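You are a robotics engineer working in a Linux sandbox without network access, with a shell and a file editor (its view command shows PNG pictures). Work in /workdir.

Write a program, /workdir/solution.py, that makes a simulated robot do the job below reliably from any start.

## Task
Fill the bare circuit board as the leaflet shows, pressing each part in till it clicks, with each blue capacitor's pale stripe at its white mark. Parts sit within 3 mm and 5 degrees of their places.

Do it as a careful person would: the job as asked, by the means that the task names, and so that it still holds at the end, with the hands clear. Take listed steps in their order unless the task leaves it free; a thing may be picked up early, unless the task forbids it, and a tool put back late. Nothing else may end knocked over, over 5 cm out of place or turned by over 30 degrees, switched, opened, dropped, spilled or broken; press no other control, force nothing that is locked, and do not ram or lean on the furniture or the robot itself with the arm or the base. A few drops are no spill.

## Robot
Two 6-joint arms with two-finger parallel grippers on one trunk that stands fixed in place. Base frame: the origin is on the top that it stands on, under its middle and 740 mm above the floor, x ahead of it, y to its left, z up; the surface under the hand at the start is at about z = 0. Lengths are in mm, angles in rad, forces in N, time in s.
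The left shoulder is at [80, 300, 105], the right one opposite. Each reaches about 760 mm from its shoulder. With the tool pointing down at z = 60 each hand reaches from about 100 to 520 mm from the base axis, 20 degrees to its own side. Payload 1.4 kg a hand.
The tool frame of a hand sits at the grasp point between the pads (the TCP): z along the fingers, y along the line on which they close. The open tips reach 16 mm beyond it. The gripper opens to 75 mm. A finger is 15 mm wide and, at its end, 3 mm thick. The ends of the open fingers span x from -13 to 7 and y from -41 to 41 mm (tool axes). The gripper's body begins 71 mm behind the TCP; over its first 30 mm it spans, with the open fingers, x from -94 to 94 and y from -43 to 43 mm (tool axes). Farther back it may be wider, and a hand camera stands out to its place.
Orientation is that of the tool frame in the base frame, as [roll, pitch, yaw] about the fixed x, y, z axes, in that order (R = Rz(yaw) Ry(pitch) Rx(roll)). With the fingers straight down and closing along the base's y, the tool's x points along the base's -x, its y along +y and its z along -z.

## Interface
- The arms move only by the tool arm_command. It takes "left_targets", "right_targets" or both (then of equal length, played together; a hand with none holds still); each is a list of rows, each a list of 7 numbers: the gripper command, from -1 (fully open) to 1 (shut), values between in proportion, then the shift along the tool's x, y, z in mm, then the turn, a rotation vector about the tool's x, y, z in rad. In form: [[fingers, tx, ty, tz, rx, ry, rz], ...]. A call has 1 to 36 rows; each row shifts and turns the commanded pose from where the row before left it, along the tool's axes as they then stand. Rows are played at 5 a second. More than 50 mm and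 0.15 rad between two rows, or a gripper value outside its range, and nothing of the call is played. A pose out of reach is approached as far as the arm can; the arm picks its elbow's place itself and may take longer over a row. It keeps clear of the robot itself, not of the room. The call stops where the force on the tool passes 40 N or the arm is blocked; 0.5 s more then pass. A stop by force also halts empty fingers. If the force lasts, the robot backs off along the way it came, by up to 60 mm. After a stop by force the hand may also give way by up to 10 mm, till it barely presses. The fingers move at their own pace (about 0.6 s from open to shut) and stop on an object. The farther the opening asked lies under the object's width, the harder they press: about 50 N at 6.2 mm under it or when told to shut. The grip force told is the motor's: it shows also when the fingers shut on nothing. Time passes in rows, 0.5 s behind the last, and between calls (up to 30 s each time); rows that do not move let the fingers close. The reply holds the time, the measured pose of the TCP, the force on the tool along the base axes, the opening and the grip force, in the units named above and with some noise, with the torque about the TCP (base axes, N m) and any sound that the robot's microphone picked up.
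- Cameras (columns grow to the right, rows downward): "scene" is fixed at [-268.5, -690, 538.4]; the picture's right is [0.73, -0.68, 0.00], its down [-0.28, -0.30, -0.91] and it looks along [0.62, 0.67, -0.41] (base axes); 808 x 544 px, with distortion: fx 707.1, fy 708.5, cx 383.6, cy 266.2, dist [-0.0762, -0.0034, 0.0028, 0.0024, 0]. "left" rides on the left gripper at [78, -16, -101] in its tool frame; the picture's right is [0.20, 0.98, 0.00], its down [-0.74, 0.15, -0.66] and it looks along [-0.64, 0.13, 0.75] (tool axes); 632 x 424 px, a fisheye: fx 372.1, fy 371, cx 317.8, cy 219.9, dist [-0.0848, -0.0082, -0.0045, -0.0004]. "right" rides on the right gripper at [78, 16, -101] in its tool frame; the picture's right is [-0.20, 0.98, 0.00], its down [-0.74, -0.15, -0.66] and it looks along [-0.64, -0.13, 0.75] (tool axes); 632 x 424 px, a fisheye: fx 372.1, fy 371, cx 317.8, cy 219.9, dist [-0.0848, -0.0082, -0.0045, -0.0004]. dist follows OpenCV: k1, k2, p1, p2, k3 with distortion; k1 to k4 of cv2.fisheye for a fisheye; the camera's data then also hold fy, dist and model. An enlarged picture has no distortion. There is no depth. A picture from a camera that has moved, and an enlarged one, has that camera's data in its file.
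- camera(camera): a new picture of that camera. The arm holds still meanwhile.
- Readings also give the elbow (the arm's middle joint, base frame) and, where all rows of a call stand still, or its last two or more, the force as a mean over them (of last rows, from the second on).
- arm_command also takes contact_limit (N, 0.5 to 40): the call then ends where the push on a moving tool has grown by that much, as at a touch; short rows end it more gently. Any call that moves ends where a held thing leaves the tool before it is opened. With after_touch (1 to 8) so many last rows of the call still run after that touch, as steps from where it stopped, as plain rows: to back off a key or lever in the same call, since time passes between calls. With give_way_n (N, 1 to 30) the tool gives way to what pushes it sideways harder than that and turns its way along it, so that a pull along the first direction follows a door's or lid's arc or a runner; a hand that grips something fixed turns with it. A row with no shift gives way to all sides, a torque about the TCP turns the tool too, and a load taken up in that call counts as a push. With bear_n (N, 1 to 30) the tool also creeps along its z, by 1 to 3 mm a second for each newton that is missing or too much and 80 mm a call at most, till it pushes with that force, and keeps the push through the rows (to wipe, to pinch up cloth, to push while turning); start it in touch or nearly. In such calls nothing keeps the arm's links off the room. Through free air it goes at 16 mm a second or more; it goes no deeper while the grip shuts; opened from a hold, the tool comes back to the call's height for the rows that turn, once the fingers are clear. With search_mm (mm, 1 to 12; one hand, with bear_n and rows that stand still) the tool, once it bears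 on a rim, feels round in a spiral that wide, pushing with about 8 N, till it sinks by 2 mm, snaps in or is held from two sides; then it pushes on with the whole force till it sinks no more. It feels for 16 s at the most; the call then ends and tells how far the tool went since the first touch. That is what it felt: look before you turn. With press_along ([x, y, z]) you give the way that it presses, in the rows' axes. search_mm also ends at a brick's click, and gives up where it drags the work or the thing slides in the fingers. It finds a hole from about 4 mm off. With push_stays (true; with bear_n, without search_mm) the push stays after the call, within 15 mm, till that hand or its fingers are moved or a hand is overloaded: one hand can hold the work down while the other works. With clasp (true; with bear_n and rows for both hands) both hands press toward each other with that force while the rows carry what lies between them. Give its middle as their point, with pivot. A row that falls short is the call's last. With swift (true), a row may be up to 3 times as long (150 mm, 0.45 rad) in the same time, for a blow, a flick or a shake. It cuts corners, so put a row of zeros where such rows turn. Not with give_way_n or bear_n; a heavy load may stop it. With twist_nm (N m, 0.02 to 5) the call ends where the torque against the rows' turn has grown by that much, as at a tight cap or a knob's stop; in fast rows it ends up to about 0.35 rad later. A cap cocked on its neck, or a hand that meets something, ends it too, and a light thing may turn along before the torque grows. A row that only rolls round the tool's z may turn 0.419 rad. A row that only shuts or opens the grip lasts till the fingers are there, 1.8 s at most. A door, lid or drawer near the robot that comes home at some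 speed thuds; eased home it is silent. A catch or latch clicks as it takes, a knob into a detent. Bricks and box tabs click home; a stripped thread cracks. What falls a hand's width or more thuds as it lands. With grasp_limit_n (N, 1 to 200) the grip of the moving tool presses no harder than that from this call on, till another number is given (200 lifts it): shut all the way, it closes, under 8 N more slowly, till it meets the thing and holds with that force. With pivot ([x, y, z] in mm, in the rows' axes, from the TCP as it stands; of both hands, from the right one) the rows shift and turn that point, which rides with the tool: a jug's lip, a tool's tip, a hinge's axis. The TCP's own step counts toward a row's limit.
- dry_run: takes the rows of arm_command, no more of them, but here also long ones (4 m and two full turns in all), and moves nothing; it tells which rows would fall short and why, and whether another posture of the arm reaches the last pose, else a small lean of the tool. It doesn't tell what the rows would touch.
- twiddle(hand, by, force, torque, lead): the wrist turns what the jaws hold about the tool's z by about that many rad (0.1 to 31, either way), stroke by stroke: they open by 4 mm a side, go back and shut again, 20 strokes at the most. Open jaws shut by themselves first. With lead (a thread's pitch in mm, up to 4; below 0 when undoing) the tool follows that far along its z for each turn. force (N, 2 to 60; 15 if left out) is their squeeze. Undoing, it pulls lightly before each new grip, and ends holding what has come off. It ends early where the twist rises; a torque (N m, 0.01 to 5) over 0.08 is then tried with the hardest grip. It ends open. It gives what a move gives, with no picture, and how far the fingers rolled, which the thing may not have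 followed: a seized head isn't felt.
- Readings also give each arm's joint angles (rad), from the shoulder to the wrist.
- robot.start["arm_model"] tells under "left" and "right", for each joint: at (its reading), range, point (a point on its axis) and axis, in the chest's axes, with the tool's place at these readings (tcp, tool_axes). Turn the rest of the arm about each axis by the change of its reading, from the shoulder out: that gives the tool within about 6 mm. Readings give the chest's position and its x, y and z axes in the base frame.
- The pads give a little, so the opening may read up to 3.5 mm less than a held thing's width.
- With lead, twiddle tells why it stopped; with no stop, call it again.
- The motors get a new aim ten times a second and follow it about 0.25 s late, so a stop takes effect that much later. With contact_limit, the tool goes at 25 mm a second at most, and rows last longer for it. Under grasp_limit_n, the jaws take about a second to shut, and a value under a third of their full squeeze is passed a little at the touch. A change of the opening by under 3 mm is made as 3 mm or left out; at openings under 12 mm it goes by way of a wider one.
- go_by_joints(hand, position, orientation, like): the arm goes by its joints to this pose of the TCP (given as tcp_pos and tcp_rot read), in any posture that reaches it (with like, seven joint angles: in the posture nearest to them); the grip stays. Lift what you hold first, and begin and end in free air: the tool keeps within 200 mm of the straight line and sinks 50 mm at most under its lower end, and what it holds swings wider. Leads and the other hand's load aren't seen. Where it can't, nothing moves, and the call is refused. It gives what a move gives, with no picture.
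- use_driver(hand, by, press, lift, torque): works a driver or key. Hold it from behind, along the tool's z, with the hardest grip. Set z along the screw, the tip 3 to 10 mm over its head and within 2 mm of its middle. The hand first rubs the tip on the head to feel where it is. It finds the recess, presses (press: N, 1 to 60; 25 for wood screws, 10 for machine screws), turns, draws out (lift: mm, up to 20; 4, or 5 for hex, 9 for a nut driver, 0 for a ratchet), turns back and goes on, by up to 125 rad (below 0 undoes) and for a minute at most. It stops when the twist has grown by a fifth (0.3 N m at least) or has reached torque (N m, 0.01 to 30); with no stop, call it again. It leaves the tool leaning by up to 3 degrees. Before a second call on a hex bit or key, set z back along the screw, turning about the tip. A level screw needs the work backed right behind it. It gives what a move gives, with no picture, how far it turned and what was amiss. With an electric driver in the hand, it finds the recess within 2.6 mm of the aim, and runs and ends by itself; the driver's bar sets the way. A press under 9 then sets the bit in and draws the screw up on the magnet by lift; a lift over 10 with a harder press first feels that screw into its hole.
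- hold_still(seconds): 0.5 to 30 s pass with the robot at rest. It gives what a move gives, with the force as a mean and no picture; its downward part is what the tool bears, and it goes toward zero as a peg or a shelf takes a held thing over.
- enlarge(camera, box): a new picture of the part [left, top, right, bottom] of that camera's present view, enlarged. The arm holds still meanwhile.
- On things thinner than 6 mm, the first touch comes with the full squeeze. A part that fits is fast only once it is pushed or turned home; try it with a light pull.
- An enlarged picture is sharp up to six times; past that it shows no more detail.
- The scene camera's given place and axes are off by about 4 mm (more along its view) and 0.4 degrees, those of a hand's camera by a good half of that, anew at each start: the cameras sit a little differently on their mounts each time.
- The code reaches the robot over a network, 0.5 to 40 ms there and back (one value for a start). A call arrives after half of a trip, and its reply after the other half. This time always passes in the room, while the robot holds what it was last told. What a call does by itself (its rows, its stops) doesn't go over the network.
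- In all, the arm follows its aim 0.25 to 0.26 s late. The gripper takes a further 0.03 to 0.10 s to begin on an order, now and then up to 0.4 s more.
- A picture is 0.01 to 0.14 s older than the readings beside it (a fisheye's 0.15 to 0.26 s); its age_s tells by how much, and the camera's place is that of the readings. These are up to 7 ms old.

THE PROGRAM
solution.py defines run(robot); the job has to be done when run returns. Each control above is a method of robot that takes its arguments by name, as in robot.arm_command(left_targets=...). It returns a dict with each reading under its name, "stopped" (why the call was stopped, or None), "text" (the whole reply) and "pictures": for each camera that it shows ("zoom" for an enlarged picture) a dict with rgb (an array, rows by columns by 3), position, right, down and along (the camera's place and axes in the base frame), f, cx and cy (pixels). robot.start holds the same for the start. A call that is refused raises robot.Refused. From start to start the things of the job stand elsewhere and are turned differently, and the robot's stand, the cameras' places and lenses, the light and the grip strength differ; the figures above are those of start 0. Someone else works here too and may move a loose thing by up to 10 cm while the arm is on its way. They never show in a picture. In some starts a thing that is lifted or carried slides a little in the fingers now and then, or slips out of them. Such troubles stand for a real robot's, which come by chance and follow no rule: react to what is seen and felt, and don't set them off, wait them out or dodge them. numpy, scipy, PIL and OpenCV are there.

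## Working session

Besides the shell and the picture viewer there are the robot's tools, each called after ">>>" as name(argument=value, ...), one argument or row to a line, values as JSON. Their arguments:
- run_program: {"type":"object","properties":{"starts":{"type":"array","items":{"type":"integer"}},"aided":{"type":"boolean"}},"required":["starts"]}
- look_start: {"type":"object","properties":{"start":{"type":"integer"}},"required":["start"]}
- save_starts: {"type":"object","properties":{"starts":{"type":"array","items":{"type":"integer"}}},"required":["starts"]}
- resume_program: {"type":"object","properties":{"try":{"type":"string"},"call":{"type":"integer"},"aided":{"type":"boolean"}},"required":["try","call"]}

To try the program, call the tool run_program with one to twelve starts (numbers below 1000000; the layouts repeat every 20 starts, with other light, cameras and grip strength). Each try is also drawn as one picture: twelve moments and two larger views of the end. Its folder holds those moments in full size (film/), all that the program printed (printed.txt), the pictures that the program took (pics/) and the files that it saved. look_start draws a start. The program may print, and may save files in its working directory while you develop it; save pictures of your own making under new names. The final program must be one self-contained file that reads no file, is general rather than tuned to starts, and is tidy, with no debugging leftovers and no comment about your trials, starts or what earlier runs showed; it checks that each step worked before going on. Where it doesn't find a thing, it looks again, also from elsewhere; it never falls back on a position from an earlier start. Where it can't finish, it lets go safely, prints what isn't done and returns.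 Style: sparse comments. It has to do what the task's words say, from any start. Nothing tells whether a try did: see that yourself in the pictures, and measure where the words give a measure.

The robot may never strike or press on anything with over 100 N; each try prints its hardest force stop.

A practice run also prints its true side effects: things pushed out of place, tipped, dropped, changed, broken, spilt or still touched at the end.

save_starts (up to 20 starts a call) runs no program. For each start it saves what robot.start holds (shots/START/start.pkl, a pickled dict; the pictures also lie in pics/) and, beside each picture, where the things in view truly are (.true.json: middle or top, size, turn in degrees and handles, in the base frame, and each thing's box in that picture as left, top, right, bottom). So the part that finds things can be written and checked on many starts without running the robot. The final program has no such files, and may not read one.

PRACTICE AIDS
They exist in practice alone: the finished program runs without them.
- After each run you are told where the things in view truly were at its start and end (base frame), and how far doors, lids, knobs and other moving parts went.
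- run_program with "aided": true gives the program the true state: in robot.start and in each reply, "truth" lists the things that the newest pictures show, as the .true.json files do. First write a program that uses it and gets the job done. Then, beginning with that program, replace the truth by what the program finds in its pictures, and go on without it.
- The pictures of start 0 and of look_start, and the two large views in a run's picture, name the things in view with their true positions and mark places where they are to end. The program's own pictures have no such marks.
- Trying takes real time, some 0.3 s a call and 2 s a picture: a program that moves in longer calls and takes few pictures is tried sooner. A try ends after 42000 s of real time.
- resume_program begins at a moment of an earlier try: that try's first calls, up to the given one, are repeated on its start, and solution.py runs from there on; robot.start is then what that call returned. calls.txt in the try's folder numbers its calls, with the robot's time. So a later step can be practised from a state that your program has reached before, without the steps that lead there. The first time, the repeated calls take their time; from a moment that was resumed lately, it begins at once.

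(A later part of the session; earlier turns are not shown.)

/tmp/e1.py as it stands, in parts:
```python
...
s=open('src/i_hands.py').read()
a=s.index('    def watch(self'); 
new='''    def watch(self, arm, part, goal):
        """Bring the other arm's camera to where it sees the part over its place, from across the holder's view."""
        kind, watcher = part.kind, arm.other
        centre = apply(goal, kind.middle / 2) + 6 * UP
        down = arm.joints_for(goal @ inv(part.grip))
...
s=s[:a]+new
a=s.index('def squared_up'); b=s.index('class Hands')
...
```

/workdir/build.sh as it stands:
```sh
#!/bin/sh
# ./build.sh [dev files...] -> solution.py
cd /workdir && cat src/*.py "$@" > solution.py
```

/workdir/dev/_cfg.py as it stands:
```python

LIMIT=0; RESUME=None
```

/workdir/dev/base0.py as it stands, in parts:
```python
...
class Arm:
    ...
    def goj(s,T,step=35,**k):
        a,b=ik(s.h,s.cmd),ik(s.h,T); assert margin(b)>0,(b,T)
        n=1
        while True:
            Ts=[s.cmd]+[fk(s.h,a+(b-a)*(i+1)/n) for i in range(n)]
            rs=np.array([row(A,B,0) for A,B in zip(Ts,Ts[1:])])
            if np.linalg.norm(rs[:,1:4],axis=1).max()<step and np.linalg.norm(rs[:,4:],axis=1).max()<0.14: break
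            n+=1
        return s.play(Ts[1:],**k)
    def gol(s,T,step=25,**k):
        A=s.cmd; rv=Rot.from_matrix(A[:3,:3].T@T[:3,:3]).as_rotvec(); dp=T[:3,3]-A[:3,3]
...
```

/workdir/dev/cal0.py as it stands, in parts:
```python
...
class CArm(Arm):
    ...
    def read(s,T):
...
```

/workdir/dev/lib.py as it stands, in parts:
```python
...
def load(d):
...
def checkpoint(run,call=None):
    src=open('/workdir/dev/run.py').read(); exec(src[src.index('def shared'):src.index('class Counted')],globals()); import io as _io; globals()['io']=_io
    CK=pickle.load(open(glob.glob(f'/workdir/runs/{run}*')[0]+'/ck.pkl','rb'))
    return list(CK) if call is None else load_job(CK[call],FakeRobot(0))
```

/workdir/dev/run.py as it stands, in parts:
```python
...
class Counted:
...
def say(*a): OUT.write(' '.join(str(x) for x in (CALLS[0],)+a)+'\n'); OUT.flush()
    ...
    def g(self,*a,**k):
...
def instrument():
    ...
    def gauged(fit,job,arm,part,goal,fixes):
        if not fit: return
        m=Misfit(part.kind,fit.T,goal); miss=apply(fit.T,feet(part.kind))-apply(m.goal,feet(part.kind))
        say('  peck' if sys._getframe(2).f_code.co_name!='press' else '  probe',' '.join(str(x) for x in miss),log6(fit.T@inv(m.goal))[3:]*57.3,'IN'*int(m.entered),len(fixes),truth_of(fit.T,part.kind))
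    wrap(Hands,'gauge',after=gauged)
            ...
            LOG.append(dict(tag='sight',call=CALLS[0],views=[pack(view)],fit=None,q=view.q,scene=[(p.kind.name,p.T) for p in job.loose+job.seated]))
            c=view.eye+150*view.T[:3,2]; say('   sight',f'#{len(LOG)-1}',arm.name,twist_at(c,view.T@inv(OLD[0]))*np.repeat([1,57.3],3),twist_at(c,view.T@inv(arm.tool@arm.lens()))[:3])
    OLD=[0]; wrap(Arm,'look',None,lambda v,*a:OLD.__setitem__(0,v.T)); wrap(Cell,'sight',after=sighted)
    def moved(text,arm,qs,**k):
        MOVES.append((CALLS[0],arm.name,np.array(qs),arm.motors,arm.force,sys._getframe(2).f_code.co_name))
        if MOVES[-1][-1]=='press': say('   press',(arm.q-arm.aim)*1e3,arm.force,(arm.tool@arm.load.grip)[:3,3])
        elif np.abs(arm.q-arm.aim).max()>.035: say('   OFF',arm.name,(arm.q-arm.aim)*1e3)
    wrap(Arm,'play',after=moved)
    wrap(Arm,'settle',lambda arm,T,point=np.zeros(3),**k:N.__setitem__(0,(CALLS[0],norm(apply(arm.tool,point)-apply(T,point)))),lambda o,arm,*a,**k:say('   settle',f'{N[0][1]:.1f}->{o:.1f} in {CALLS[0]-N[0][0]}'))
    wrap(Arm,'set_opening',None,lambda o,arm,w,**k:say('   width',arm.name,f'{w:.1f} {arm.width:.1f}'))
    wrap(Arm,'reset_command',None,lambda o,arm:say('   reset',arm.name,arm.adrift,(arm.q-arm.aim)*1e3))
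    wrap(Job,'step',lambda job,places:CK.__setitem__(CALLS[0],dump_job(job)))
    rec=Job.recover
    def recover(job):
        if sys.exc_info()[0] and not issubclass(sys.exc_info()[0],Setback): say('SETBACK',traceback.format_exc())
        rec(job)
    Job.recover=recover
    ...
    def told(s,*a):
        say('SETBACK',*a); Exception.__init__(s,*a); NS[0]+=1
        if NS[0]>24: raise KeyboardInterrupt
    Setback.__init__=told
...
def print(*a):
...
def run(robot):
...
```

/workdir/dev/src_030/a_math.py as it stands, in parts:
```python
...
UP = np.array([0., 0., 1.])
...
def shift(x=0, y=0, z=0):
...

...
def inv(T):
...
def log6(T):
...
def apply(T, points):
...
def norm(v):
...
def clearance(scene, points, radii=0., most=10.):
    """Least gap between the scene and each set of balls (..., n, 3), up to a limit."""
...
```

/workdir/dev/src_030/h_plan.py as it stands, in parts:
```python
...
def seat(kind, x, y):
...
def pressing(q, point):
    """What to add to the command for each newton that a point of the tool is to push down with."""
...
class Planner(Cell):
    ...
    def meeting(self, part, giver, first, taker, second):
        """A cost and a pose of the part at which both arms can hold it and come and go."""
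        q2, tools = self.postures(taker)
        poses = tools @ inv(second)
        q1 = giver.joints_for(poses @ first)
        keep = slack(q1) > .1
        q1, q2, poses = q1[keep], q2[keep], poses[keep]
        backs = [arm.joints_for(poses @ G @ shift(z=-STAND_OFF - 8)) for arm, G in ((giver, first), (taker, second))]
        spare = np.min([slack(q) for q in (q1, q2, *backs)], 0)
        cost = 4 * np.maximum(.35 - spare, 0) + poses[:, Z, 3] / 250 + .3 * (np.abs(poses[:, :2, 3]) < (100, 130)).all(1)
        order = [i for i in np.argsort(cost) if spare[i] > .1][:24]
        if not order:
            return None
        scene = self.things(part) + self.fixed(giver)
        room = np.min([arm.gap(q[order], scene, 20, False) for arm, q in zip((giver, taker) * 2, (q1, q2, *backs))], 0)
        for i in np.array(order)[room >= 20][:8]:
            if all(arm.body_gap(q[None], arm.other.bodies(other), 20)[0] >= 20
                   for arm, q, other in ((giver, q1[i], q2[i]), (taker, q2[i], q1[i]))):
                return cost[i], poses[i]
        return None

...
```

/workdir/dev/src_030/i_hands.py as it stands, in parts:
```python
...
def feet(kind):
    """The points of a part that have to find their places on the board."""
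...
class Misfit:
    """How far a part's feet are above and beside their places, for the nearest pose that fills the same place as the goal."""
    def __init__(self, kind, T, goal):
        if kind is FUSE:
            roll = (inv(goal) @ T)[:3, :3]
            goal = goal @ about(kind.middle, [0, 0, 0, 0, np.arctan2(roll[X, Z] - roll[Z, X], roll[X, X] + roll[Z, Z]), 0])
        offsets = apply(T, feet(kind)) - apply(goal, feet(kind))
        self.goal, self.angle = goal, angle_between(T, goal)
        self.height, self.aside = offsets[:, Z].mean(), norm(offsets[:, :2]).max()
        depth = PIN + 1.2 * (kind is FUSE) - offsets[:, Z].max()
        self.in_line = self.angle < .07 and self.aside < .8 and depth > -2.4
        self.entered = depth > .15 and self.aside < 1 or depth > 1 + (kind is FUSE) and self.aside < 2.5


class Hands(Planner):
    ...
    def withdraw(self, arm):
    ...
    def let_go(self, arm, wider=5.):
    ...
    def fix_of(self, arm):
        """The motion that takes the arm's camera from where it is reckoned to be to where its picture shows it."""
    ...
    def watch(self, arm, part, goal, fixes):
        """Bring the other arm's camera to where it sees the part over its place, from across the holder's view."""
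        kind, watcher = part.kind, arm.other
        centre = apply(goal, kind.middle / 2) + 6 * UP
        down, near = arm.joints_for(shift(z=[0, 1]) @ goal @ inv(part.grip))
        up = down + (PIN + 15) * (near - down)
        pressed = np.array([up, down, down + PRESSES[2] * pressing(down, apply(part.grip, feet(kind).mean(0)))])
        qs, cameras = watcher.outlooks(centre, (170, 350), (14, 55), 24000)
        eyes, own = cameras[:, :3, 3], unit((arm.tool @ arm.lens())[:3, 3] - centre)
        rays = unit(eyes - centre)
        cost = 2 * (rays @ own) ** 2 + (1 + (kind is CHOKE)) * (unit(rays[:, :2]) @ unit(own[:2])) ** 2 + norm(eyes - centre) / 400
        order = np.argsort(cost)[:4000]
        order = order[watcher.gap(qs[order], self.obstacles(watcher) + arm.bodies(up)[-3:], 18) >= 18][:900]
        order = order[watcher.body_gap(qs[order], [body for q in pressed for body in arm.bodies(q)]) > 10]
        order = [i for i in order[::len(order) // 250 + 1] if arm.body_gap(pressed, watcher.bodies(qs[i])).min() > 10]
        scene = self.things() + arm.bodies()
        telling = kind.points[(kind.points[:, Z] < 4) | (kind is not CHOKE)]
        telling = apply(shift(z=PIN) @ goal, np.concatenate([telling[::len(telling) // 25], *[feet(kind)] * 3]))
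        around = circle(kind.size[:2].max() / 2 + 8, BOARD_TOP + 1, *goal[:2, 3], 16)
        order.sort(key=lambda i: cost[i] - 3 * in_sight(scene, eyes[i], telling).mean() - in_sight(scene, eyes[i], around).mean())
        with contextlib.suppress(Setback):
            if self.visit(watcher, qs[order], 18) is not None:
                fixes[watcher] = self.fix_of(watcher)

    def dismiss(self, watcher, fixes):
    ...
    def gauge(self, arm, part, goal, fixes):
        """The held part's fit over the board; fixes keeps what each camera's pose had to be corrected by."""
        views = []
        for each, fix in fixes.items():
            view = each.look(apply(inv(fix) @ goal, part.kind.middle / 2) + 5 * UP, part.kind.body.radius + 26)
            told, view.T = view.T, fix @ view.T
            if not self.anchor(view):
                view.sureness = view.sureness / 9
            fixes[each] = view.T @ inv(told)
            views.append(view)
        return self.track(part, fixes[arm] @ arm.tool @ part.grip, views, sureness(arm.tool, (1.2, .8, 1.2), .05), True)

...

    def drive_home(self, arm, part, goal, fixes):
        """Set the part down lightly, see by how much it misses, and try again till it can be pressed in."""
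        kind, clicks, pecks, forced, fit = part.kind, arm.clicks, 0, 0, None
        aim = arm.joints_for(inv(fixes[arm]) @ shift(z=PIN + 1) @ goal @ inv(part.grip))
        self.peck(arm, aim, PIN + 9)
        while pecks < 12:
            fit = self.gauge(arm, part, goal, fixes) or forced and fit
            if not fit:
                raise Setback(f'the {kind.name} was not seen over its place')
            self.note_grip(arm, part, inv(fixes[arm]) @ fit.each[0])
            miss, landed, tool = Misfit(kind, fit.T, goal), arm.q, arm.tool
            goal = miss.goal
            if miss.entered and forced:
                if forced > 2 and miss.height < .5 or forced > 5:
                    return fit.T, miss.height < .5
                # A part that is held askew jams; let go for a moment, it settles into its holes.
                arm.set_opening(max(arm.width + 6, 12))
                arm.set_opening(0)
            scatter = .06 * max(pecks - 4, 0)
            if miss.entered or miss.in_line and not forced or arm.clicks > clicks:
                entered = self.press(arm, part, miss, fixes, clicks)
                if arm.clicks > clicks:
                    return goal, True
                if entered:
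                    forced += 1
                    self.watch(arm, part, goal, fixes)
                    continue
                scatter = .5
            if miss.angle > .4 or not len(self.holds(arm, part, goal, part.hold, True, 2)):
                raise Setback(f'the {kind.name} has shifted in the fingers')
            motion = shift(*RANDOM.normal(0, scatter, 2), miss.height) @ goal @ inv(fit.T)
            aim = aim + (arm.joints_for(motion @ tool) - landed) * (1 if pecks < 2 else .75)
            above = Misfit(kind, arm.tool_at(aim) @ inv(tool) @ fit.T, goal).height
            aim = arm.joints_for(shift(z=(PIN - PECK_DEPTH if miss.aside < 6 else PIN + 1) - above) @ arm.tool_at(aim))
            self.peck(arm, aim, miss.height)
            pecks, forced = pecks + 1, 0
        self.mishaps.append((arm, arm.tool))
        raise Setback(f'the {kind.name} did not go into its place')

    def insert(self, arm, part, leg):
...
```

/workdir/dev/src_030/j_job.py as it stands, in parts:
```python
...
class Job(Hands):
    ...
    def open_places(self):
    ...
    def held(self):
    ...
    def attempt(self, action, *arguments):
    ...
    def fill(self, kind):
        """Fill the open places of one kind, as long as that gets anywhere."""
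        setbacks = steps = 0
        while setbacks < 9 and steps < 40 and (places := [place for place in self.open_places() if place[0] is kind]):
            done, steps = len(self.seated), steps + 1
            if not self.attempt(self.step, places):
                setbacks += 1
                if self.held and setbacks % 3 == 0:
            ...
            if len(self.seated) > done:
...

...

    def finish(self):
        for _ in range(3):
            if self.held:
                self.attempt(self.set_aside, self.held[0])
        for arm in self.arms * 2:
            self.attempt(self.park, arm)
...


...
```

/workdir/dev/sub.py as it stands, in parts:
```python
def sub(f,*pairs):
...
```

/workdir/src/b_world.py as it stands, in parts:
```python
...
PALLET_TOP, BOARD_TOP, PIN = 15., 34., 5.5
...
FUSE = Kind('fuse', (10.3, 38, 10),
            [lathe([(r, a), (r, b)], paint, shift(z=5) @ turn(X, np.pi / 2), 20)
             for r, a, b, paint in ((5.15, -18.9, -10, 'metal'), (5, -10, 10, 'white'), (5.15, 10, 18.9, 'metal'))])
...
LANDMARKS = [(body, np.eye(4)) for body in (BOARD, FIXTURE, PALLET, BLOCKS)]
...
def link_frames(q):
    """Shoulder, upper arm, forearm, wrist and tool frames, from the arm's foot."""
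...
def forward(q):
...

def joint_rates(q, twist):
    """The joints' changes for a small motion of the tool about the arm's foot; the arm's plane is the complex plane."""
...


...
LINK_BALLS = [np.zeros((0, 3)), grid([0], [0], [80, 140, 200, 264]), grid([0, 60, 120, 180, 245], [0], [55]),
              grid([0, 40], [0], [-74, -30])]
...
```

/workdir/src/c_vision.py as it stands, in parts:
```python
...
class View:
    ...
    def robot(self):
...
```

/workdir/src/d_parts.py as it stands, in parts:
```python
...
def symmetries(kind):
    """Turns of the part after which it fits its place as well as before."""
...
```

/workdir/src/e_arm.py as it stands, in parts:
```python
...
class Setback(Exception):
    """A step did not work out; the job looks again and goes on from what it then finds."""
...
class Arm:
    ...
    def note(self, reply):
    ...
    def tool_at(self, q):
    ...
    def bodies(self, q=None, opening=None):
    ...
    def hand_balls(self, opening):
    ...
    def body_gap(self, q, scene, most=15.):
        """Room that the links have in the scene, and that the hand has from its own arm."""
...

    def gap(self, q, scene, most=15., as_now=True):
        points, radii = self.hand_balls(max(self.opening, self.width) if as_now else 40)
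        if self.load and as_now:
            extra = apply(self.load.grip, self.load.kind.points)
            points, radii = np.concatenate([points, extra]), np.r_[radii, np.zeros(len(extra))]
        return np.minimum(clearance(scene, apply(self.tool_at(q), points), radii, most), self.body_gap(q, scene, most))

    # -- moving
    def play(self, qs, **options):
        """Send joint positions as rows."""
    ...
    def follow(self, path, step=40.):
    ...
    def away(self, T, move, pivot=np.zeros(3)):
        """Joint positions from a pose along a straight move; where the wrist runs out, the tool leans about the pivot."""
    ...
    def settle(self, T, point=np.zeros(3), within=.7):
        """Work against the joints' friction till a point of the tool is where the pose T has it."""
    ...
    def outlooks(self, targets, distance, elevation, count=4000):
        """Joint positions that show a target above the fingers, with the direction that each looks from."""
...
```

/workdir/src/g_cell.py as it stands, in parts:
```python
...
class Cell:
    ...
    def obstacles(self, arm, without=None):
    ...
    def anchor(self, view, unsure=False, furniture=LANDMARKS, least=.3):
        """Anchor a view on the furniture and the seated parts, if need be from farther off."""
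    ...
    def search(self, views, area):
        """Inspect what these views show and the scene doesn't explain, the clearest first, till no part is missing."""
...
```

```bash
cd /workdir; python - <<'E'
exec(open('dev/sub.py').read())
sub('src/i_hands.py',
'''        depth = PIN + 1.2 * (kind is FUSE) - offsets[:, Z].max()
        self.in_line = self.angle < .07 and self.aside < .8 and depth > -2.4
        self.entered = depth > .15 and self.aside < 1 or depth > 1 + (kind is FUSE) and self.aside < 2.5
''',
'''        depth = PIN + 1.2 * (kind is FUSE) - offsets[:, Z].max()
        self.in_line = self.angle < .07 and self.aside < .8 and depth > -2.4
        self.entered = depth > .15 and self.aside < 1 + 1.5 * (depth > 1 + (kind is FUSE)) + (depth > 2.5 and kind is not FUSE)
        self.at_rim = kind is not FUSE and ((norm(offsets[:, :2]) < 3) & (offsets[:, Z] < PIN + 1)).any()
''',
'''        order = order[watcher.gap(qs[order], self.obstacles(watcher) + arm.bodies(up)[-3:], 18) >= 18][:900]
''',
'''        order = order[watcher.berth(qs[order], pressed) >= 18]
        order = order[watcher.gap(qs[order], self.obstacles(watcher) + arm.bodies(up)[-3:], 18) >= 18][:900]
''',
'''            if not self.anchor(view):
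''','''            if not self.anchor(view, False, LANDMARKS[:1], .47):
''',
'''    def drive_home(self, arm, part, goal, fixes):
        """Set the part down lightly, see by how much it misses, and try again till it can be pressed in."""
        kind, clicks, pecks, forced, fit = part.kind, arm.clicks, 0, 0, None
''',
'''    def comes_free(self, arm, part, miss, fixes):
        """Raise the pins just off the board. If they have slid into their holes the board comes along, and they go back down."""
        tool, down, foot = arm.tool, arm.q, apply(part.grip, feet(part.kind).mean(0))
        for rise in (1.6, 2.6):
            arm.settle(shift(z=rise) @ tool, foot, .5)
            fit = self.gauge(arm, part, miss.goal, fixes)
            if fit and Misfit(part.kind, fit.T, miss.goal).height > max(miss.height + .8, PIN + .5):
                return True
        arm.play([down + 3 * pressing(down, foot)] * 4)
        return False

    def drive_home(self, arm, part, goal, fixes):
        """Set the part down lightly, see by how much it misses, and try again till it can be pressed in."""
        kind, clicks, pecks, forced, caught, fit = part.kind, arm.clicks, 0, 0, 0, None
''',
'''        while pecks < 12:
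            fit = self.gauge(arm, part, goal, fixes) or forced and fit
            if not fit:
''',
'''        while True:
            fit = self.gauge(arm, part, goal, fixes) or forced and fit
            if not fit:
                self.watch(arm, part, goal, fixes)
                fit = self.gauge(arm, part, goal, fixes)
            if not fit:
''',
'''            if miss.entered or miss.in_line and not forced or arm.clicks > clicks:
''','''            if miss.entered or caught or miss.in_line and not forced or arm.clicks > clicks:
''',
'''                    forced += 1
                    self.watch''','''                    forced, caught = forced + 1, 0
                    self.watch''',
'''                scatter = .5
            if miss.angle''','''                scatter = .5
            if miss.at_rim and caught < 2 and not self.comes_free(arm, part, miss, fixes):
                caught += 1
                continue
            if pecks == 12:
                self.mishaps.append((arm, arm.tool))
                raise Setback(f'the {kind.name} did not go into its place')
            if miss.angle''',
'''            pecks, forced = pecks + 1, 0
        self.mishaps.append((arm, arm.tool))
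        raise Setback(f'the {kind.name} did not go into its place')
''','''            pecks, forced, caught = pecks + 1, 0, 0
''')
sub('src/e_arm.py',
'''    def gap(self, q, scene, most=15., as_now=True):
        points, radii = self.hand_balls(max(self.opening, self.width) if as_now else 40)
        if self.load and as_now:
            extra = apply(self.load.grip, self.load.kind.points)
            points, radii = np.concatenate([points, extra]), np.r_[radii, np.zeros(len(extra))]
        return np.minimum(clearance(scene, apply(self.tool_at(q), points), radii, most), self.body_gap(q, scene, most))
''',
'''    def told_balls(self, q):
        """Middles and radii of balls round the links and the hand, where the readings have them."""
        *links, tool = (self.foot @ T for T in link_frames(q))
        hand = np.r_[[(0, 0, 12, 8), (-25, 0, -30, 18)], self.palm_balls[[0, 4, 12, 25, 29, 30, 31, -1]]]
        middles = np.concatenate([apply(T, points) for T, points in zip(links + [tool], LINK_BALLS + [hand[:, :3]])], -2)
        return middles, np.r_[np.full(middles.shape[-2] - len(hand), 52), hand[:, 3]]

    def berth(self, q, others):
        """Room beyond what the controller keeps between the arms, at worst over the other's postures; it lets only the hands meet."""
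        (mine, radii), (theirs, _) = self.told_balls(q), self.other.told_balls(np.array(others))
        reach = np.where(np.maximum.outer(radii, radii) < 52, -np.inf, np.add.outer(radii, radii) + 20)
        return np.min([(norm(mine[..., None, :] - balls) - reach).min((-1, -2)) for balls in theirs], 0)

    def gap(self, q, scene, most=15., as_now=True):
        points, radii = self.hand_balls(max(self.opening, self.width) if as_now else 40)
        if self.load and as_now:
            extra = apply(self.load.grip, self.load.kind.points)
            points, radii = np.concatenate([points, extra]), np.r_[radii, np.zeros(len(extra))]
        gap = np.minimum(clearance(scene, apply(self.tool_at(q), points), radii, most), self.body_gap(q, scene, most))
        return np.minimum(gap, self.berth(q, [self.other.q, self.other.aim])) if as_now else gap
''')
sub('src/h_plan.py',
'''            if all(arm.body_gap(q[None], arm.other.bodies(other), 20)[0] >= 20
''','''            if all(arm.body_gap(q[None], arm.other.bodies(other), 20)[0] >= 20 and arm.berth(q, [other]) > 18
''')
sub('dev/run.py',"say('  peck' if sys._getframe(2).f_code.co_name!='press' else '  probe',","say({'press':'  probe','comes_free':'  lift'}.get(sys._getframe(2).f_code.co_name,'  peck'),","if NS[0]>24","if NS[0]>36")
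E
cat > dev/berth.py <<'E'
__name__='x'; exec(open('/workdir/dev/v.py').read())
import re
np.set_printoptions(precision=0,suppress=True,linewidth=220)
for d in sorted(glob.glob('runs/029_*')+glob.glob('runs/030_*')):
    r=d.split('/')[-1]
    balks=[(int(l.split()[0]),l.split()[2],int(re.search(r'row (\d+)',l)[1])) for l in open(d+'/trace.txt') if 'would meet the other' in l]
    job=checkpoint(r,checkpoint(r)[-1] if r!='030_start100' else 520); arms={a.name:a for a in job.arms}
    M=pickle.load(open(d+'/moves.pkl','rb')); out=[]
    for c,n,row in balks:
        o='left' if n=='right' else 'right'
        before=[m for m in M if m[0]<c and m[1]==n][-1]; after=([m for m in M if m[0]>c and m[1]==n]+[before])[0]; other=[m for m in M if m[0]<c and m[1]==o][-1]
        q=before[2][-1] if row<6 else after[2][0]
        out.append(arms[n].berth(q,[other[3],other[2][-1]]))
    cur={}; B={}
    for c,n,qs,m,f,who in M:
        o='left' if n=='right' else 'right'; cur[n]=m
        if o in cur: B.setdefault(who,[]).append(arms[n].berth(qs,[cur[o]]).min())
    print(r,np.array(out),{k:np.percentile(v,[0,5,20]).round() for k,v in B.items() if k in('peck','settle','follow','press')})
t=time.time(); a=job.arms[0]; qs=a.outlooks(34*UP,(170,350),(14,55),24000)[0][:4000]; t=time.time(); a.berth(qs,[a.other.q]*3); print(len(qs),time.time()-t)
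E
python dev/berth.py | sed 's/array//g'
```

```text
029_start29 [-13.   5.  -3. -11.   3.] {'follow': ([-14.,  27.,  70.]), 'settle': ([ 7., 25., 54.]), 'peck': ([22., 23., 38.]), 'press': ([19., 20., 31.])}
029_start46 [11.] {'follow': ([-7., 32., 60.]), 'settle': ([ 9., 29., 42.]), 'peck': ([19., 23., 46.]), 'press': ([ 6., 12., 25.])}
029_start47 [] {'follow': ([-30.,  34.,  83.]), 'settle': ([30., 35., 50.]), 'peck': ([28., 36., 39.]), 'press': ([13., 19., 32.])}
030_start100 [-18. -16.  -7.  -7. 254.   8.   8.   8.] {'follow': ([-22.,   2.,  47.]), 'settle': ([ 9., 17., 52.]), 'peck': ([-5., 18., 30.]), 'press': ([-8., 18., 54.])}
030_start101 [] {'follow': ([-8., 27., 74.]), 'settle': ([27., 29., 52.]), 'peck': ([15., 16., 32.]), 'press': ([17., 29., 55.])}
030_start102 [] {'follow': ([-15.,  37.,  80.]), 'settle': ([38., 40., 59.]), 'peck': ([17., 18., 23.]), 'press': ([10., 17., 32.])}
030_start103 [] {'follow': ([-9., 24., 81.]), 'settle': ([ 9., 19., 41.]), 'peck': ([17., 19., 31.]), 'press': ([14., 20., 44.])}
4000 0.11701774597167969<string>:422: RuntimeWarning: invalid value encountered in divide
<string>:426: RuntimeWarning: invalid value encountered in divide
```

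```bash
cd /workdir; python - <<'E'
exec(open('dev/sub.py').read())
sub('src/b_world.py',"def joint_rates(q, twist):","@np.errstate(invalid='ignore')\ndef joint_rates(q, twist):")
sub('src/j_job.py',"while setbacks < 9 and steps < 40","while setbacks < 15 and steps < 60",
'''    def finish(self):
        for _ in range(3):
            if self.held:
                self.attempt(self.set_aside, self.held[0])
''','''    def lay_down(self, arm):
        """Lower what the hand holds onto whatever is under it."""
        path = np.array([arm.q, *arm.away(arm.tool, -400 * UP)])
        room = arm.gap(path, self.obstacles(arm), 5)
        arm.follow(path[:1 + np.argmax(np.r_[room[1:], 0] < 1)])
        self.let_go(arm, 8)
        self.withdraw(arm)

    def finish(self):
        for _ in range(3):
            if self.held:
                self.attempt(self.set_aside, self.held[0])
        for arm in self.arms:
            if arm.load:
                self.attempt(self.lay_down, arm)
''')
E
cat dev/mk.sh; dev/mk.sh 0 030_start100 520; python -c "import solution"; cat dev/sum.py | head -40; grep -n "^52[0-9] \|^53[01] " runs/030_start100/calls.txt | head -20
```

```text
#!/bin/bash
# mk.sh LIMIT [try call]
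cd /workdir
if [ -n "$2" ]; then R="('$2',$3)"; else R=None; fi
printf "\nLIMIT=$1; RESUME=$R\n" > dev/_cfg.py
./build.sh dev/run.py dev/_cfg.py $EXTRA
# sum.py run : one line per step, compact
import sys,re,glob
for d in sorted(glob.glob(f'/workdir/runs/{sys.argv[1]}*')):
    out=[];line='';pk=0
    for l in open(d+'/trace.txt'):
        w=l.split()
        if len(w)<2: continue
        if w[1]=='plan':
            name=' '.join(w[2:-4]) if w[-2]!='None' else ' '.join(w[2:-3]); 
            if not line: line=f'{w[0]} {name}:'
            if w[-2]=='None': line+=' NOPLAN'
        elif w[1] in('pick','hand_over','put_down','insert','find','find_again','set_aside'): line+=' '+w[1][:4]+('2' if w[1]=='find_again' else ''); pk=0
        elif w[1]=='peck': line+='.'
        elif w[1]=='probe': line+='p'+re.findall(r'([-\d.]+) *\]',l)[0]
        elif w[1]=='press': pk+=1; 
        elif w[1]=='SETBACK': line+=f' [{w[0]} {" ".join(w[2:])[:70]}]'
        elif 'heard' in l and 'snap' not in l: line+=f' <{w[0]} {l[l.index("heard"):].strip()[:30]}>'
        elif 'snap' in l: out.append(line+f' snap{pk+1}'); line=''
        elif w[1] in('Not','Traceback'): line+=' '+l.strip()[:60]
    print(d.split('/')[-1]); print('\n'.join('  '+o for o in out+[line] if o and (len(sys.argv)<3 or '[' in o or 'NOPLAN' in o or '<' in o or 'find' in o or o.count('.')>8)))
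520:520 1076.9 s arm_command
521:521 1080.8 s arm_command
522:522 1082.8 s arm_command
523:523 1082.8 s camera
524:524 1089.2 s arm_command
525:525 1089.2 s camera
526:526 1093.0 s arm_command
527:527 1093.0 s enlarge
528:528 1093.1 s enlarge
529:529 1098.0 s arm_command
530:530 1098.0 s enlarge
531:531 1098.1 s enlarge
```

```bash
cd /workdir; cat > dev/mid.py <<'E'

# resume in the middle of an insertion: checkpoint CK_AT, robot at call RESUME[1]
CK_AT=520
_load=load_job
def load_job(data,robot): return _load(data,robot)
_pl=pickle.load
class _D(dict):
    def __missing__(s,k): return s[CK_AT]
def _pload(f):
    o=_pl(f); return _D(o) if isinstance(o,dict) else o
pickle.load=_pload
_insert=Hands.insert; _first=[True]
def _mid(self,arm,part,leg):
    if not _first[0]: return _insert(self,arm,part,leg)
    _first[0]=False
    M=[m for m in _pl(open(f'/workdir/runs/{RESUME[0]}/moves.pkl','rb')) if m[0]<=RESUME[1]]
    for a in self.arms:
        m=[m for m in M if m[1]==a.name][-1]; a.q=None; a.note(self.robot.start); a.aim=m[2][-1]; a.command=forward(a.aim)
    goal,place=min(((seat(*p)@S,p) for p in self.open_places() if p[0] is part.kind for S in symmetries(part.kind)),key=lambda g:norm(log6(inv(g[0])@arm.tool@part.grip)*np.repeat([1,50],3)))
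    fixes={a:self.fix_of(a) for a in (arm,arm.other)}
    peck=Hands.peck; Hands.peck=lambda *a: setattr(Hands,'peck',peck)
    part.T,part.fast=self.drive_home(arm,part,goal,fixes)
    part.place=place; self.seated.append(part); self.let_go(arm); self.dismiss(arm.other,fixes); self.withdraw(arm)
Hands.insert=_mid
E
EXTRA=dev/mid.py dev/mk.sh 2 030_start100 529; python -c "import solution"
```

```text
(no output)
```

>>> resume_program(
  try="030_start100",
  call=529,
  aided=true,
)

```text
start 100: the program ran to its end; ended at 1099 s after 4 calls; force stops 0; side effects: cb resistor0 is still touched; picture: runs/032_start100/film.png
truly, at the start (base frame, mm): cartridge fuse middle [470.0, -222.0, 20.0], turned 106.0 degrees; white header middle [179.0, 164.0, 20.0], turned -83.0 degrees; red header middle [153.0, -103.0, 9.0], turned -90.0 degrees; film capacitor middle [316.0, 172.0, 21.0], turned 111.0 degrees; film capacitor middle [314.0, -300.0, 21.0], turned -101.0 degrees; power relay middle [214.0, 109.0, 29.0], turned 132.0 degrees; cement resistor middle [211.0, -85.0, 20.0], turned 135.0 degrees; cement resistor middle [140.0, 126.0, 5.0], turned 166.0 degrees; finned rectifier middle [263.0, 37.0, 23.0], turned -13.0 degrees; ring choke middle [462.0, -33.0, 25.0], turned -112.0 degrees; electrolytic capacitor middle [408.0, 144.0, 31.0], turned 47.0 degrees; electrolytic capacitor middle [474.0, 65.0, 31.0], turned 9.0 degrees; electrolytic capacitor middle [472.0, -164.0, 31.0], turned -116.0 degrees; electrolytic capacitor middle [465.0, -339.0, 31.0], turned -137.0 degrees; bare board middle [353.0, -70.0, 38.0], turned -90.0 degrees; board kit pallet middle [443.0, -70.0, 20.0], turned -90.0 degrees
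truly, at the end (base frame, mm): cartridge fuse middle [307.0, -82.0, 42.0], turned 90.0 degrees; white header middle [307.0, 8.0, 37.0], turned 90.0 degrees; red header middle [307.0, -154.0, 37.0], turned 90.0 degrees; film capacitor middle [349.0, -88.0, 41.0], turned 90.0 degrees; film capacitor middle [349.0, -48.0, 41.0], turned -90.0 degrees; power relay middle [349.0, -2.0, 41.0], turned -90.0 degrees; cement resistor middle [307.0, -18.0, 49.0], turned -88.0 degrees; cement resistor middle [140.0, 126.0, 5.0], turned 166.0 degrees; finned rectifier middle [263.0, 37.0, 23.0], turned -13.0 degrees; ring choke middle [462.0, -33.0, 25.0], turned -112.0 degrees; electrolytic capacitor middle [408.0, 144.0, 31.0], turned 47.0 degrees; electrolytic capacitor middle [474.0, 65.0, 31.0], turned 9.0 degrees; electrolytic capacitor middle [472.0, -164.0, 31.0], turned -116.0 degrees; electrolytic capacitor middle [465.0, -339.0, 31.0], turned -137.0 degrees; bare board middle [353.0, -70.0, 38.0], turned -90.0 degrees; board kit pallet middle [443.0, -70.0, 20.0], turned -90.0 degrees
    ~~~~~~~~~~~~~~~^^^^^^^^^^^^^^^^^^^^^
  File "solution.py", line 2099, in drive_home
    if miss.at_rim and caught < 2 and not self.comes_free(arm, part, miss, fixes):
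                                          ~~~~~~~~~~~~~~~^^^^^^^^^^^^^^^^^^^^^^^^
  File "solution.py", line 2061, in comes_free
    arm.settle(shift(z=rise) @ tool, foot, .5)
    ~~~~~~~~~~^^^^^^^^^^^^^^^^^^^^^^^^^^^^^^^^
  File "solution.py", line 2347, in g
    if before: before(self,*a,**k)
               ~~~~~~^^^^^^^^^^^^^
TypeError: instrument.<locals>.<lambda>() takes from 2 to 3 positional arguments but 4 were given

6 seated 533 calls 3 s cpu
```

```bash
cd /workdir; sed -i "s/lambda arm,T,point=np.zeros(3),\*\*k:/lambda arm,T,point=np.zeros(3),*a,**k:/" dev/run.py; EXTRA=dev/mid.py dev/mk.sh 1 030_start100 529; python -c "import solution"; cat runs/032_start100/trace.txt | head -8 | cut -c1-200
```

```text
529 plan resistor 0.7 r 0.9 1s
529  insert t=0
530    sight #0 right [-0.2 -0.1  0.2 -0.  -0.   0.2] [-0.2 -0.1  0.2]
531    sight #1 left [-0.2 -0.7 -0.3  0.1 -0.  -0. ] [-0.2 -0.7 -0.3]
533    fit #2 e0.54 c0.39 [ 0.1 -0.4  0.5  0.5  0.4 -1.8] [ 0.1 -0.4  0.5  0.5  0.4 -1.8]
533   peck [0.1 1.5 5.9] [0.  1.5 5.9] [0.1 0.2 0.2]  2 T(-46.0 52.0 49.0) tilt 1
533 Traceback (most recent call last):
  File "solution.py", line 2416, in run
```

>>> resume_program(
  try="030_start100",
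  call=529,
  aided=true,
)

```text
start 100: the program ran to its end; ended at 1289 s after 181 calls; force stops 0; side effects: none; picture: runs/033_start100/film.png
truly, at the start (base frame, mm): cartridge fuse middle [470.0, -222.0, 20.0], turned 106.0 degrees; white header middle [179.0, 164.0, 20.0], turned -83.0 degrees; red header middle [153.0, -103.0, 9.0], turned -90.0 degrees; film capacitor middle [316.0, 172.0, 21.0], turned 111.0 degrees; film capacitor middle [314.0, -300.0, 21.0], turned -101.0 degrees; power relay middle [214.0, 109.0, 29.0], turned 132.0 degrees; cement resistor middle [211.0, -85.0, 20.0], turned 135.0 degrees; cement resistor middle [140.0, 126.0, 5.0], turned 166.0 degrees; finned rectifier middle [263.0, 37.0, 23.0], turned -13.0 degrees; ring choke middle [462.0, -33.0, 25.0], turned -112.0 degrees; electrolytic capacitor middle [408.0, 144.0, 31.0], turned 47.0 degrees; electrolytic capacitor middle [474.0, 65.0, 31.0], turned 9.0 degrees; electrolytic capacitor middle [472.0, -164.0, 31.0], turned -116.0 degrees; electrolytic capacitor middle [465.0, -339.0, 31.0], turned -137.0 degrees; bare board middle [353.0, -70.0, 38.0], turned -90.0 degrees; board kit pallet middle [443.0, -70.0, 20.0], turned -90.0 degrees
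truly, at the end (base frame, mm): cartridge fuse middle [307.0, -83.0, 42.0], turned 90.0 degrees; white header middle [307.0, 7.0, 37.0], turned 90.0 degrees; red header middle [307.0, -155.0, 37.0], turned 90.0 degrees; film capacitor middle [349.0, -88.0, 41.0], turned 90.0 degrees; film capacitor middle [349.0, -48.0, 41.0], turned -90.0 degrees; power relay middle [349.0, -2.0, 41.0], turned -90.0 degrees; cement resistor middle [307.0, -21.0, 43.0], turned -90.0 degrees; cement resistor middle [140.0, 126.0, 5.0], turned 166.0 degrees; finned rectifier middle [263.0, 37.0, 23.0], turned -13.0 degrees; ring choke middle [462.0, -33.0, 25.0], turned -112.0 degrees; electrolytic capacitor middle [408.0, 144.0, 31.0], turned 47.0 degrees; electrolytic capacitor middle [474.0, 65.0, 31.0], turned 9.0 degrees; electrolytic capacitor middle [472.0, -164.0, 31.0], turned -116.0 degrees; electrolytic capacitor middle [465.0, -339.0, 31.0], turned -137.0 degrees; bare board middle [353.0, -70.0, 38.0], turned -90.0 degrees; board kit pallet middle [443.0, -70.0, 20.0], turned -90.0 degrees
7 seated 710 calls 48 s cpu
```

```bash
cd /workdir; cat runs/033_start100/trace.txt | grep -v "fit #" | cut -c1-200
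```

```text
529 plan resistor 0.7 r 0.9 1s
529  insert t=0
530    sight #0 right [-0.2 -0.1  0.2 -0.  -0.   0.2] [-0.2 -0.1  0.2]
531    sight #1 left [-0.2 -0.7 -0.3  0.1 -0.  -0. ] [-0.2 -0.7 -0.3]
533   peck [0.1 1.5 5.9] [0.  1.5 5.9] [0.1 0.1 0.3]  2 T(-46.0 52.0 49.0) tilt 1
534    ! right None ["right joints allow a turn about the tool's z of: [2.967, -1.222]"]
539    settle 1.6->1.0 in 6
541   lift [-0.   1.3  6. ] [-0.   1.3  6. ] [-0.2  0.3 -0.2]  2 T(-46.0 51.0 49.0) tilt 1
543    settle 1.8->0.5 in 2
545   lift [0.2 1.5 3.4] [0.3 1.5 3.5] [ 1.4 -0.4 -1. ] IN 2 T(-46.0 51.0 51.0) tilt 1
548   peck [0.1 1.2 5.6] [0.2 1.2 5.6] [ 0.2  0.2 -0.9]  2 T(-46.0 51.0 49.0) tilt 1
549    press [  0.  -27.6 -18.9 -28.3   5.1   1.4] [-1.1  0.   6.3] [-46.8  50.3  38.7]
550    press [  0.  -47.8 -41.  -47.8  13.9   2.5] [ 0.5  0.3 10.4] [-48.2  49.9  37.6]
552   probe [0.  1.3 5.7] [0.  1.3 5.7] [ 0.1  0.6 -0.3]  2 T(-46.0 51.0 49.0) tilt 1
553    press [ 0.  -3.9 -0.8 -4.6 -4.1 -2. ] [0.6 2.3 2. ] [-46.4  51.   39.7]
556    settle 1.6->0.2 in 3
558   lift [0.  1.3 5.8] [0.1 1.3 5.8] [-0.3  0.5 -0.4]  2 T(-46.0 51.0 50.0) tilt 1
562    settle 0.8->0.4 in 4
564   lift [0.1 1.4 3.5] [0.2 1.4 3.6] [ 1.  -0.1 -1.1] IN 2 T(-46.0 51.0 51.0) tilt 1
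567   peck [0.  1.3 5.6] [0.1 1.3 5.6] [ 0.1  0.3 -0.9]  2 T(-46.0 51.0 49.0) tilt 1
568    press [  0.  -27.3 -18.7 -27.5   5.    1.3] [-1.4 -0.7  5.8] [-47.1  50.3  38.6]
569    press [  0.  -49.  -39.2 -47.9  11.2   2.4] [-0.1  0.3 10.4] [-48.1  49.6  37.7]
571   probe [0.  1.3 5.6] [0.1 1.3 5.7] [ 0.1  0.5 -0.7]  2 T(-46.0 51.0 49.0) tilt 1
572    press [ 0.  -0.9 -5.1 -0.3 -3.   0. ] [2.1 1.6 2.3] [-46.6  50.8  39.7]
575   peck [-0.   1.3  5.7] [0.1 1.3 5.8] [ 1.  -0.  -1.2]  2 T(-46.0 51.0 49.0) tilt 2
577    settle 1.6->0.6 in 2
579   lift [-0.1  1.2  5.8] [0.  1.2 5.9] [ 0.7 -0.  -1. ]  2 T(-47.0 51.0 50.0) tilt 2
582    settle 1.2->0.7 in 3
584   lift [-0.1  1.3  5.8] [0.1 1.3 5.9] [ 1.2 -0.2 -1.2]  2 T(-47.0 51.0 50.0) tilt 2
587   peck [0.  1.3 5.6] [0.2 1.3 5.7] [ 0.9 -0.1 -1.3]  2 T(-46.0 51.0 49.0) tilt 2
588    press [  0.  -28.2 -18.5 -30.1   5.1   1.1] [0.7 0.1 7.1] [-47.   49.8  38.8]
589    press [  0.  -50.  -38.6 -53.3  11.4   2. ] [-1.   1.3 11.6] [-48.   49.   37.7]
591   probe [-0.   1.3  5.7] [0.1 1.3 5.8] [ 0.9  0.1 -1.2]  2 T(-46.0 50.0 49.0) tilt 2
592    press [ 0.  -2.6 -0.4 -3.4 -0.7  0. ] [-0.7 -0.9  0.2] [-46.8  50.5  39.4]
597    settle 1.6->0.5 in 5
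599   lift [-0.   1.2  5.8] [0.1 1.2 5.8] [ 0.6  0.2 -0.9]  2 T(-46.0 50.0 50.0) tilt 2
599    settle 0.3->0.3 in 0
601   lift [-0.1  1.2  5.8] [0.  1.2 5.9] [ 0.5  0.  -1. ]  2 T(-47.0 51.0 50.0) tilt 2
604   peck [-0.   1.2  5.6] [0.1 1.2 5.7] [ 1.  -0.  -1.1]  2 T(-46.0 50.0 49.0) tilt 2
605    press [  0.  -27.2 -20.  -29.3   5.2  -0.1] [0.1 0.1 6.5] [-47.3  49.8  38.7]
606    press [  0.  -49.5 -39.4 -54.   11.9   0. ] [ 1.3  0.7 11.8] [-48.2  49.4  37.7]
608   probe [-0.   1.2  5.7] [0.1 1.2 5.8] [ 1.   0.1 -0.9]  2 T(-46.0 50.0 49.0) tilt 2
609    press [ 0.   2.  -8.6  3.  -3.7  0.6] [1.9 1.9 1.1] [-46.3  50.5  39.7]
612   peck [0.1 1.2 5.7] [0.1 1.2 5.7] [ 0.5  0.1 -0.1]  2 T(-46.0 51.0 49.0) tilt 1
616    settle 1.6->0.6 in 4
618   lift [0.  1.1 5.8] [0.  1.1 5.8] [0.3 0.2 0. ]  2 T(-47.0 50.0 50.0) tilt 1
621    settle 1.4->0.6 in 3
623   lift [0.  1.1 5.8] [-0.   1.1  5.8] [ 0.1 -0.1  0.3]  2 T(-47.0 51.0 51.0) tilt 1
626   peck [0.1 1.2 5.6] [0.1 1.2 5.6] [ 0.2  0.3 -0.1]  2 T(-46.0 51.0 49.0) tilt 1
627    press [  0.2 -24.8 -21.9 -24.8   4.4  -1.9] [1.4 1.2 5.4] [-47.5  50.3  38.6]
628    press [  0.2 -48.5 -40.3 -45.2  10.5  -2.1] [ 0.1  1.5 12.1] [-48.5  49.6  37.9]
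630   probe [0.  1.2 5.6] [0.  1.2 5.7] [ 0.3  0.6 -0.1]  2 T(-46.0 51.0 49.0) tilt 1
631    press [ 0.  -3.2 -2.9 -1.9 -2.6 -1. ] [1.6 2.4 1.6] [-47.   51.   39.9]
634    settle 1.6->0.6 in 3
636   lift [0.  1.  5.8] [0.  1.  5.8] [-0.   0.2 -0.3]  2 T(-47.0 50.0 50.0) tilt 1
641    settle 1.2->0.7 in 5
643   lift [0.1 1.2 3.4] [0.2 1.2 3.6] [ 1.4 -0.2 -0.7] IN 2 T(-47.0 51.0 51.0) tilt 1
646   peck [0.  1.  5.6] [0.1 1.  5.7] [ 0.2  0.4 -0.6]  2 T(-46.0 50.0 49.0) tilt 1
647    press [  0.  -27.4 -19.7 -25.6   4.7   0.5] [-0.3 -0.5  6.1] [-47.2  49.8  38.8]
648    press [  0.  -48.2 -40.7 -44.1  13.2   2.3] [-1.1  1.  11.2] [-48.5  49.4  37.8]
650   probe [0.  1.1 5.7] [0.1 1.1 5.7] [ 0.2  0.6 -0.1]  2 T(-46.0 50.0 49.0) tilt 1
651    press [ 0.   0.3 -6.2  1.3 -3.2 -1.5] [-1.  -1.8  0.7] [-47.   50.4  39.4]
654   peck [0.1 0.9 5.7] [0.1 0.9 5.7] [ 0.6 -0.4  0.2]  2 T(-46.0 50.0 49.0) tilt 2
660    settle 1.6->1.2 in 6
662   lift [0.1 0.8 5.8] [0.1 0.8 5.8] [ 0.3 -0.1  0. ]  2 T(-46.0 51.0 49.0) tilt 1
667    settle 2.0->0.9 in 5
669   lift [0.  0.8 5.9] [-0.   0.8  5.9] [ 0.2 -0.4  0.3]  2 T(-47.0 50.0 50.0) tilt 1
672   peck [0.1 0.9 5.6] [0.  0.9 5.7] [ 0.4 -0.1  0.2]  2 T(-46.0 50.0 49.0) tilt 1
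673    press [  0.  -28.5 -18.3 -28.6   3.8   1.4] [1. 1. 7.] [-47.5  49.8  38.7]
674    press [  0.  -48.8 -40.1 -50.1   8.5  -0.3] [ 0.1 -0.3 10.3] [-48.3  49.3  37.6]
676   probe [0.  0.9 5.7] [0.  0.9 5.7] [0.4 0.  0. ]  2 T(-46.0 50.0 49.0) tilt 1
677    press [ 0.  -0.7 -4.5 -0.1 -3.2 -0.1] [-1.2 -0.9  0.8] [-46.9  50.3  39.3]
681    settle 1.6->0.6 in 4
683   lift [0.1 0.9 5.7] [0.1 0.9 5.7] [ 0.3 -0.2 -0.1]  2 T(-46.0 50.0 49.0) tilt 1
687    settle 1.4->0.8 in 4
689   lift [0.  0.8 5.8] [0.  0.8 5.8] [ 0.1 -0.1 -0. ]  2 T(-47.0 50.0 50.0) tilt 1
692   peck [0.1 0.9 5.6] [0.1 0.9 5.7] [ 0.4 -0.1 -0.3]  2 T(-46.0 50.0 49.0) tilt 1
693    press [  0.  -27.1 -20.3 -27.8   2.5   1.3] [0.9 0.6 7. ] [-47.1  49.8  38.6]
694    press [  0.  -49.6 -40.1 -50.4   8.2   2.3] [ 0.6  1.5 11.3] [-48.1  49.5  37.8]
696   probe [0.1 0.9 5.7] [0.1 0.9 5.7] [ 0.4 -0.1 -0.1]  2 T(-46.0 50.0 49.0) tilt 1
697    press [ 0.  -5.5  1.8 -5.6 -3.3 -1.7] [1.5 2.5 3.2] [-46.7  50.4  39.7]
700   peck [0.1 0.7 5.8] [0.  0.7 5.8] [ 0.2 -0.   0.5]  2 T(-46.0 50.0 49.0) tilt 1
701    press [ -0.1 -25.2 -17.9 -29.9   7.5  -0.4] [-2.2 -1.2  4.9] [-47.4  49.8  38. ]
702    press [ -0.1 -47.7 -39.5 -48.4  13.9  -2.3] [ 0.2  0.5 10.2] [-48.3  48.8  36.7]
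704   probe [0.1 0.4 4.8] [0.  0.4 4.8] [0.1 0.2 0.4] IN 2 T(-46.0 50.0 48.0) tilt 1
705    ! left None ["left joints allow a turn about the tool's z of: [2.094, -2.094]"]
706    press [ -0.1 -69.  -55.3 -70.5  20.2  -6.4] [ 0.9  2.  13.2] [-49.3  47.7  34.3]
707    ! right None ['heard: snap']
707    press [ -0.2 -86.8 -75.8 -86.3  25.   -8.5] [-1.   1.4 19. ] [-49.7  46.6  30.6]
708    press [ 0.  -4.5 -6.1 -5.9 -5.5 -5.3] [-2.1 -0.6  2.7] [-46.7  48.9  33.7]
709    width right 14.9 15.1
```

```bash
cd /workdir; grep "fit #" runs/033_start100/trace.txt | head -8 | cut -c1-150; python dev/v.py 033_start100 2 3 4; ls runs/033_start100/pics | head -12; grep -n "truth" dev/run.py | cut -c1-120
```

```text
533    fit #2 e0.52 c0.40 [ 0.1 -0.4  0.5  0.4  0.3 -1.7] [ 0.1 -0.4  0.6  0.5  0.3 -1.7]
541    fit #3 e0.54 c0.42 [-0.  -0.  -0.1 -0.1  0.1  0. ] [-0.  -0.  -0.1 -0.1  0.1  0. ]
545    fit #4 e0.59 c0.24 [ 0.1  0.  -3.3  1.5 -0.5 -0.9] [ 0.1  0.  -3.3  1.5 -0.5 -0.9]
548    fit #5 e0.60 c0.45 [ 0.1  0.  -0.   0.1 -0.1 -0.8] [ 0.2  0.   0.   0.1 -0.1 -0.8]
552    fit #6 e0.59 c0.41 [-0.1 -0.1  0.1 -0.1  0.2  0.7] [-0.1 -0.1  0.1 -0.1  0.2  0.7]
558    fit #7 e0.57 c0.38 [-0.2 -0.1  0.1 -0.   0.   0.7] [-0.1 -0.2  0.1 -0.   0.   0.7]
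564    fit #8 e0.55 c0.37 [-0.  -0.1 -2.7  1.  -0.2  0. ] [-0.  -0.1 -2.7  1.  -0.2  0. ]
567    fit #9 e0.58 c0.44 [-0.1 -0.1  0.  -0.1  0.   0.4] [-0.1 -0.1  0.  -0.1  0.   0.4]
584_right.json
584_right.png
585_left.json
585_left.png
586_zoom.json
586_zoom.png
587_zoom.json
587_zoom.png
594_zoom.json
594_zoom.png
595_zoom.json
595_zoom.png
32:            CALLS[0]+=1; o=getattr(s.r,n)(**k); s.t=o.get('time_s',s.t); TRUTH[:]=o.get('truth') or TRUTH
40:def truth_of(T,kind):
68:        say({'press':'  probe','comes_free':'  lift'}.get(sys._getframe(2).f_code.co_name,'  peck'),' '.join(str(x) f
```

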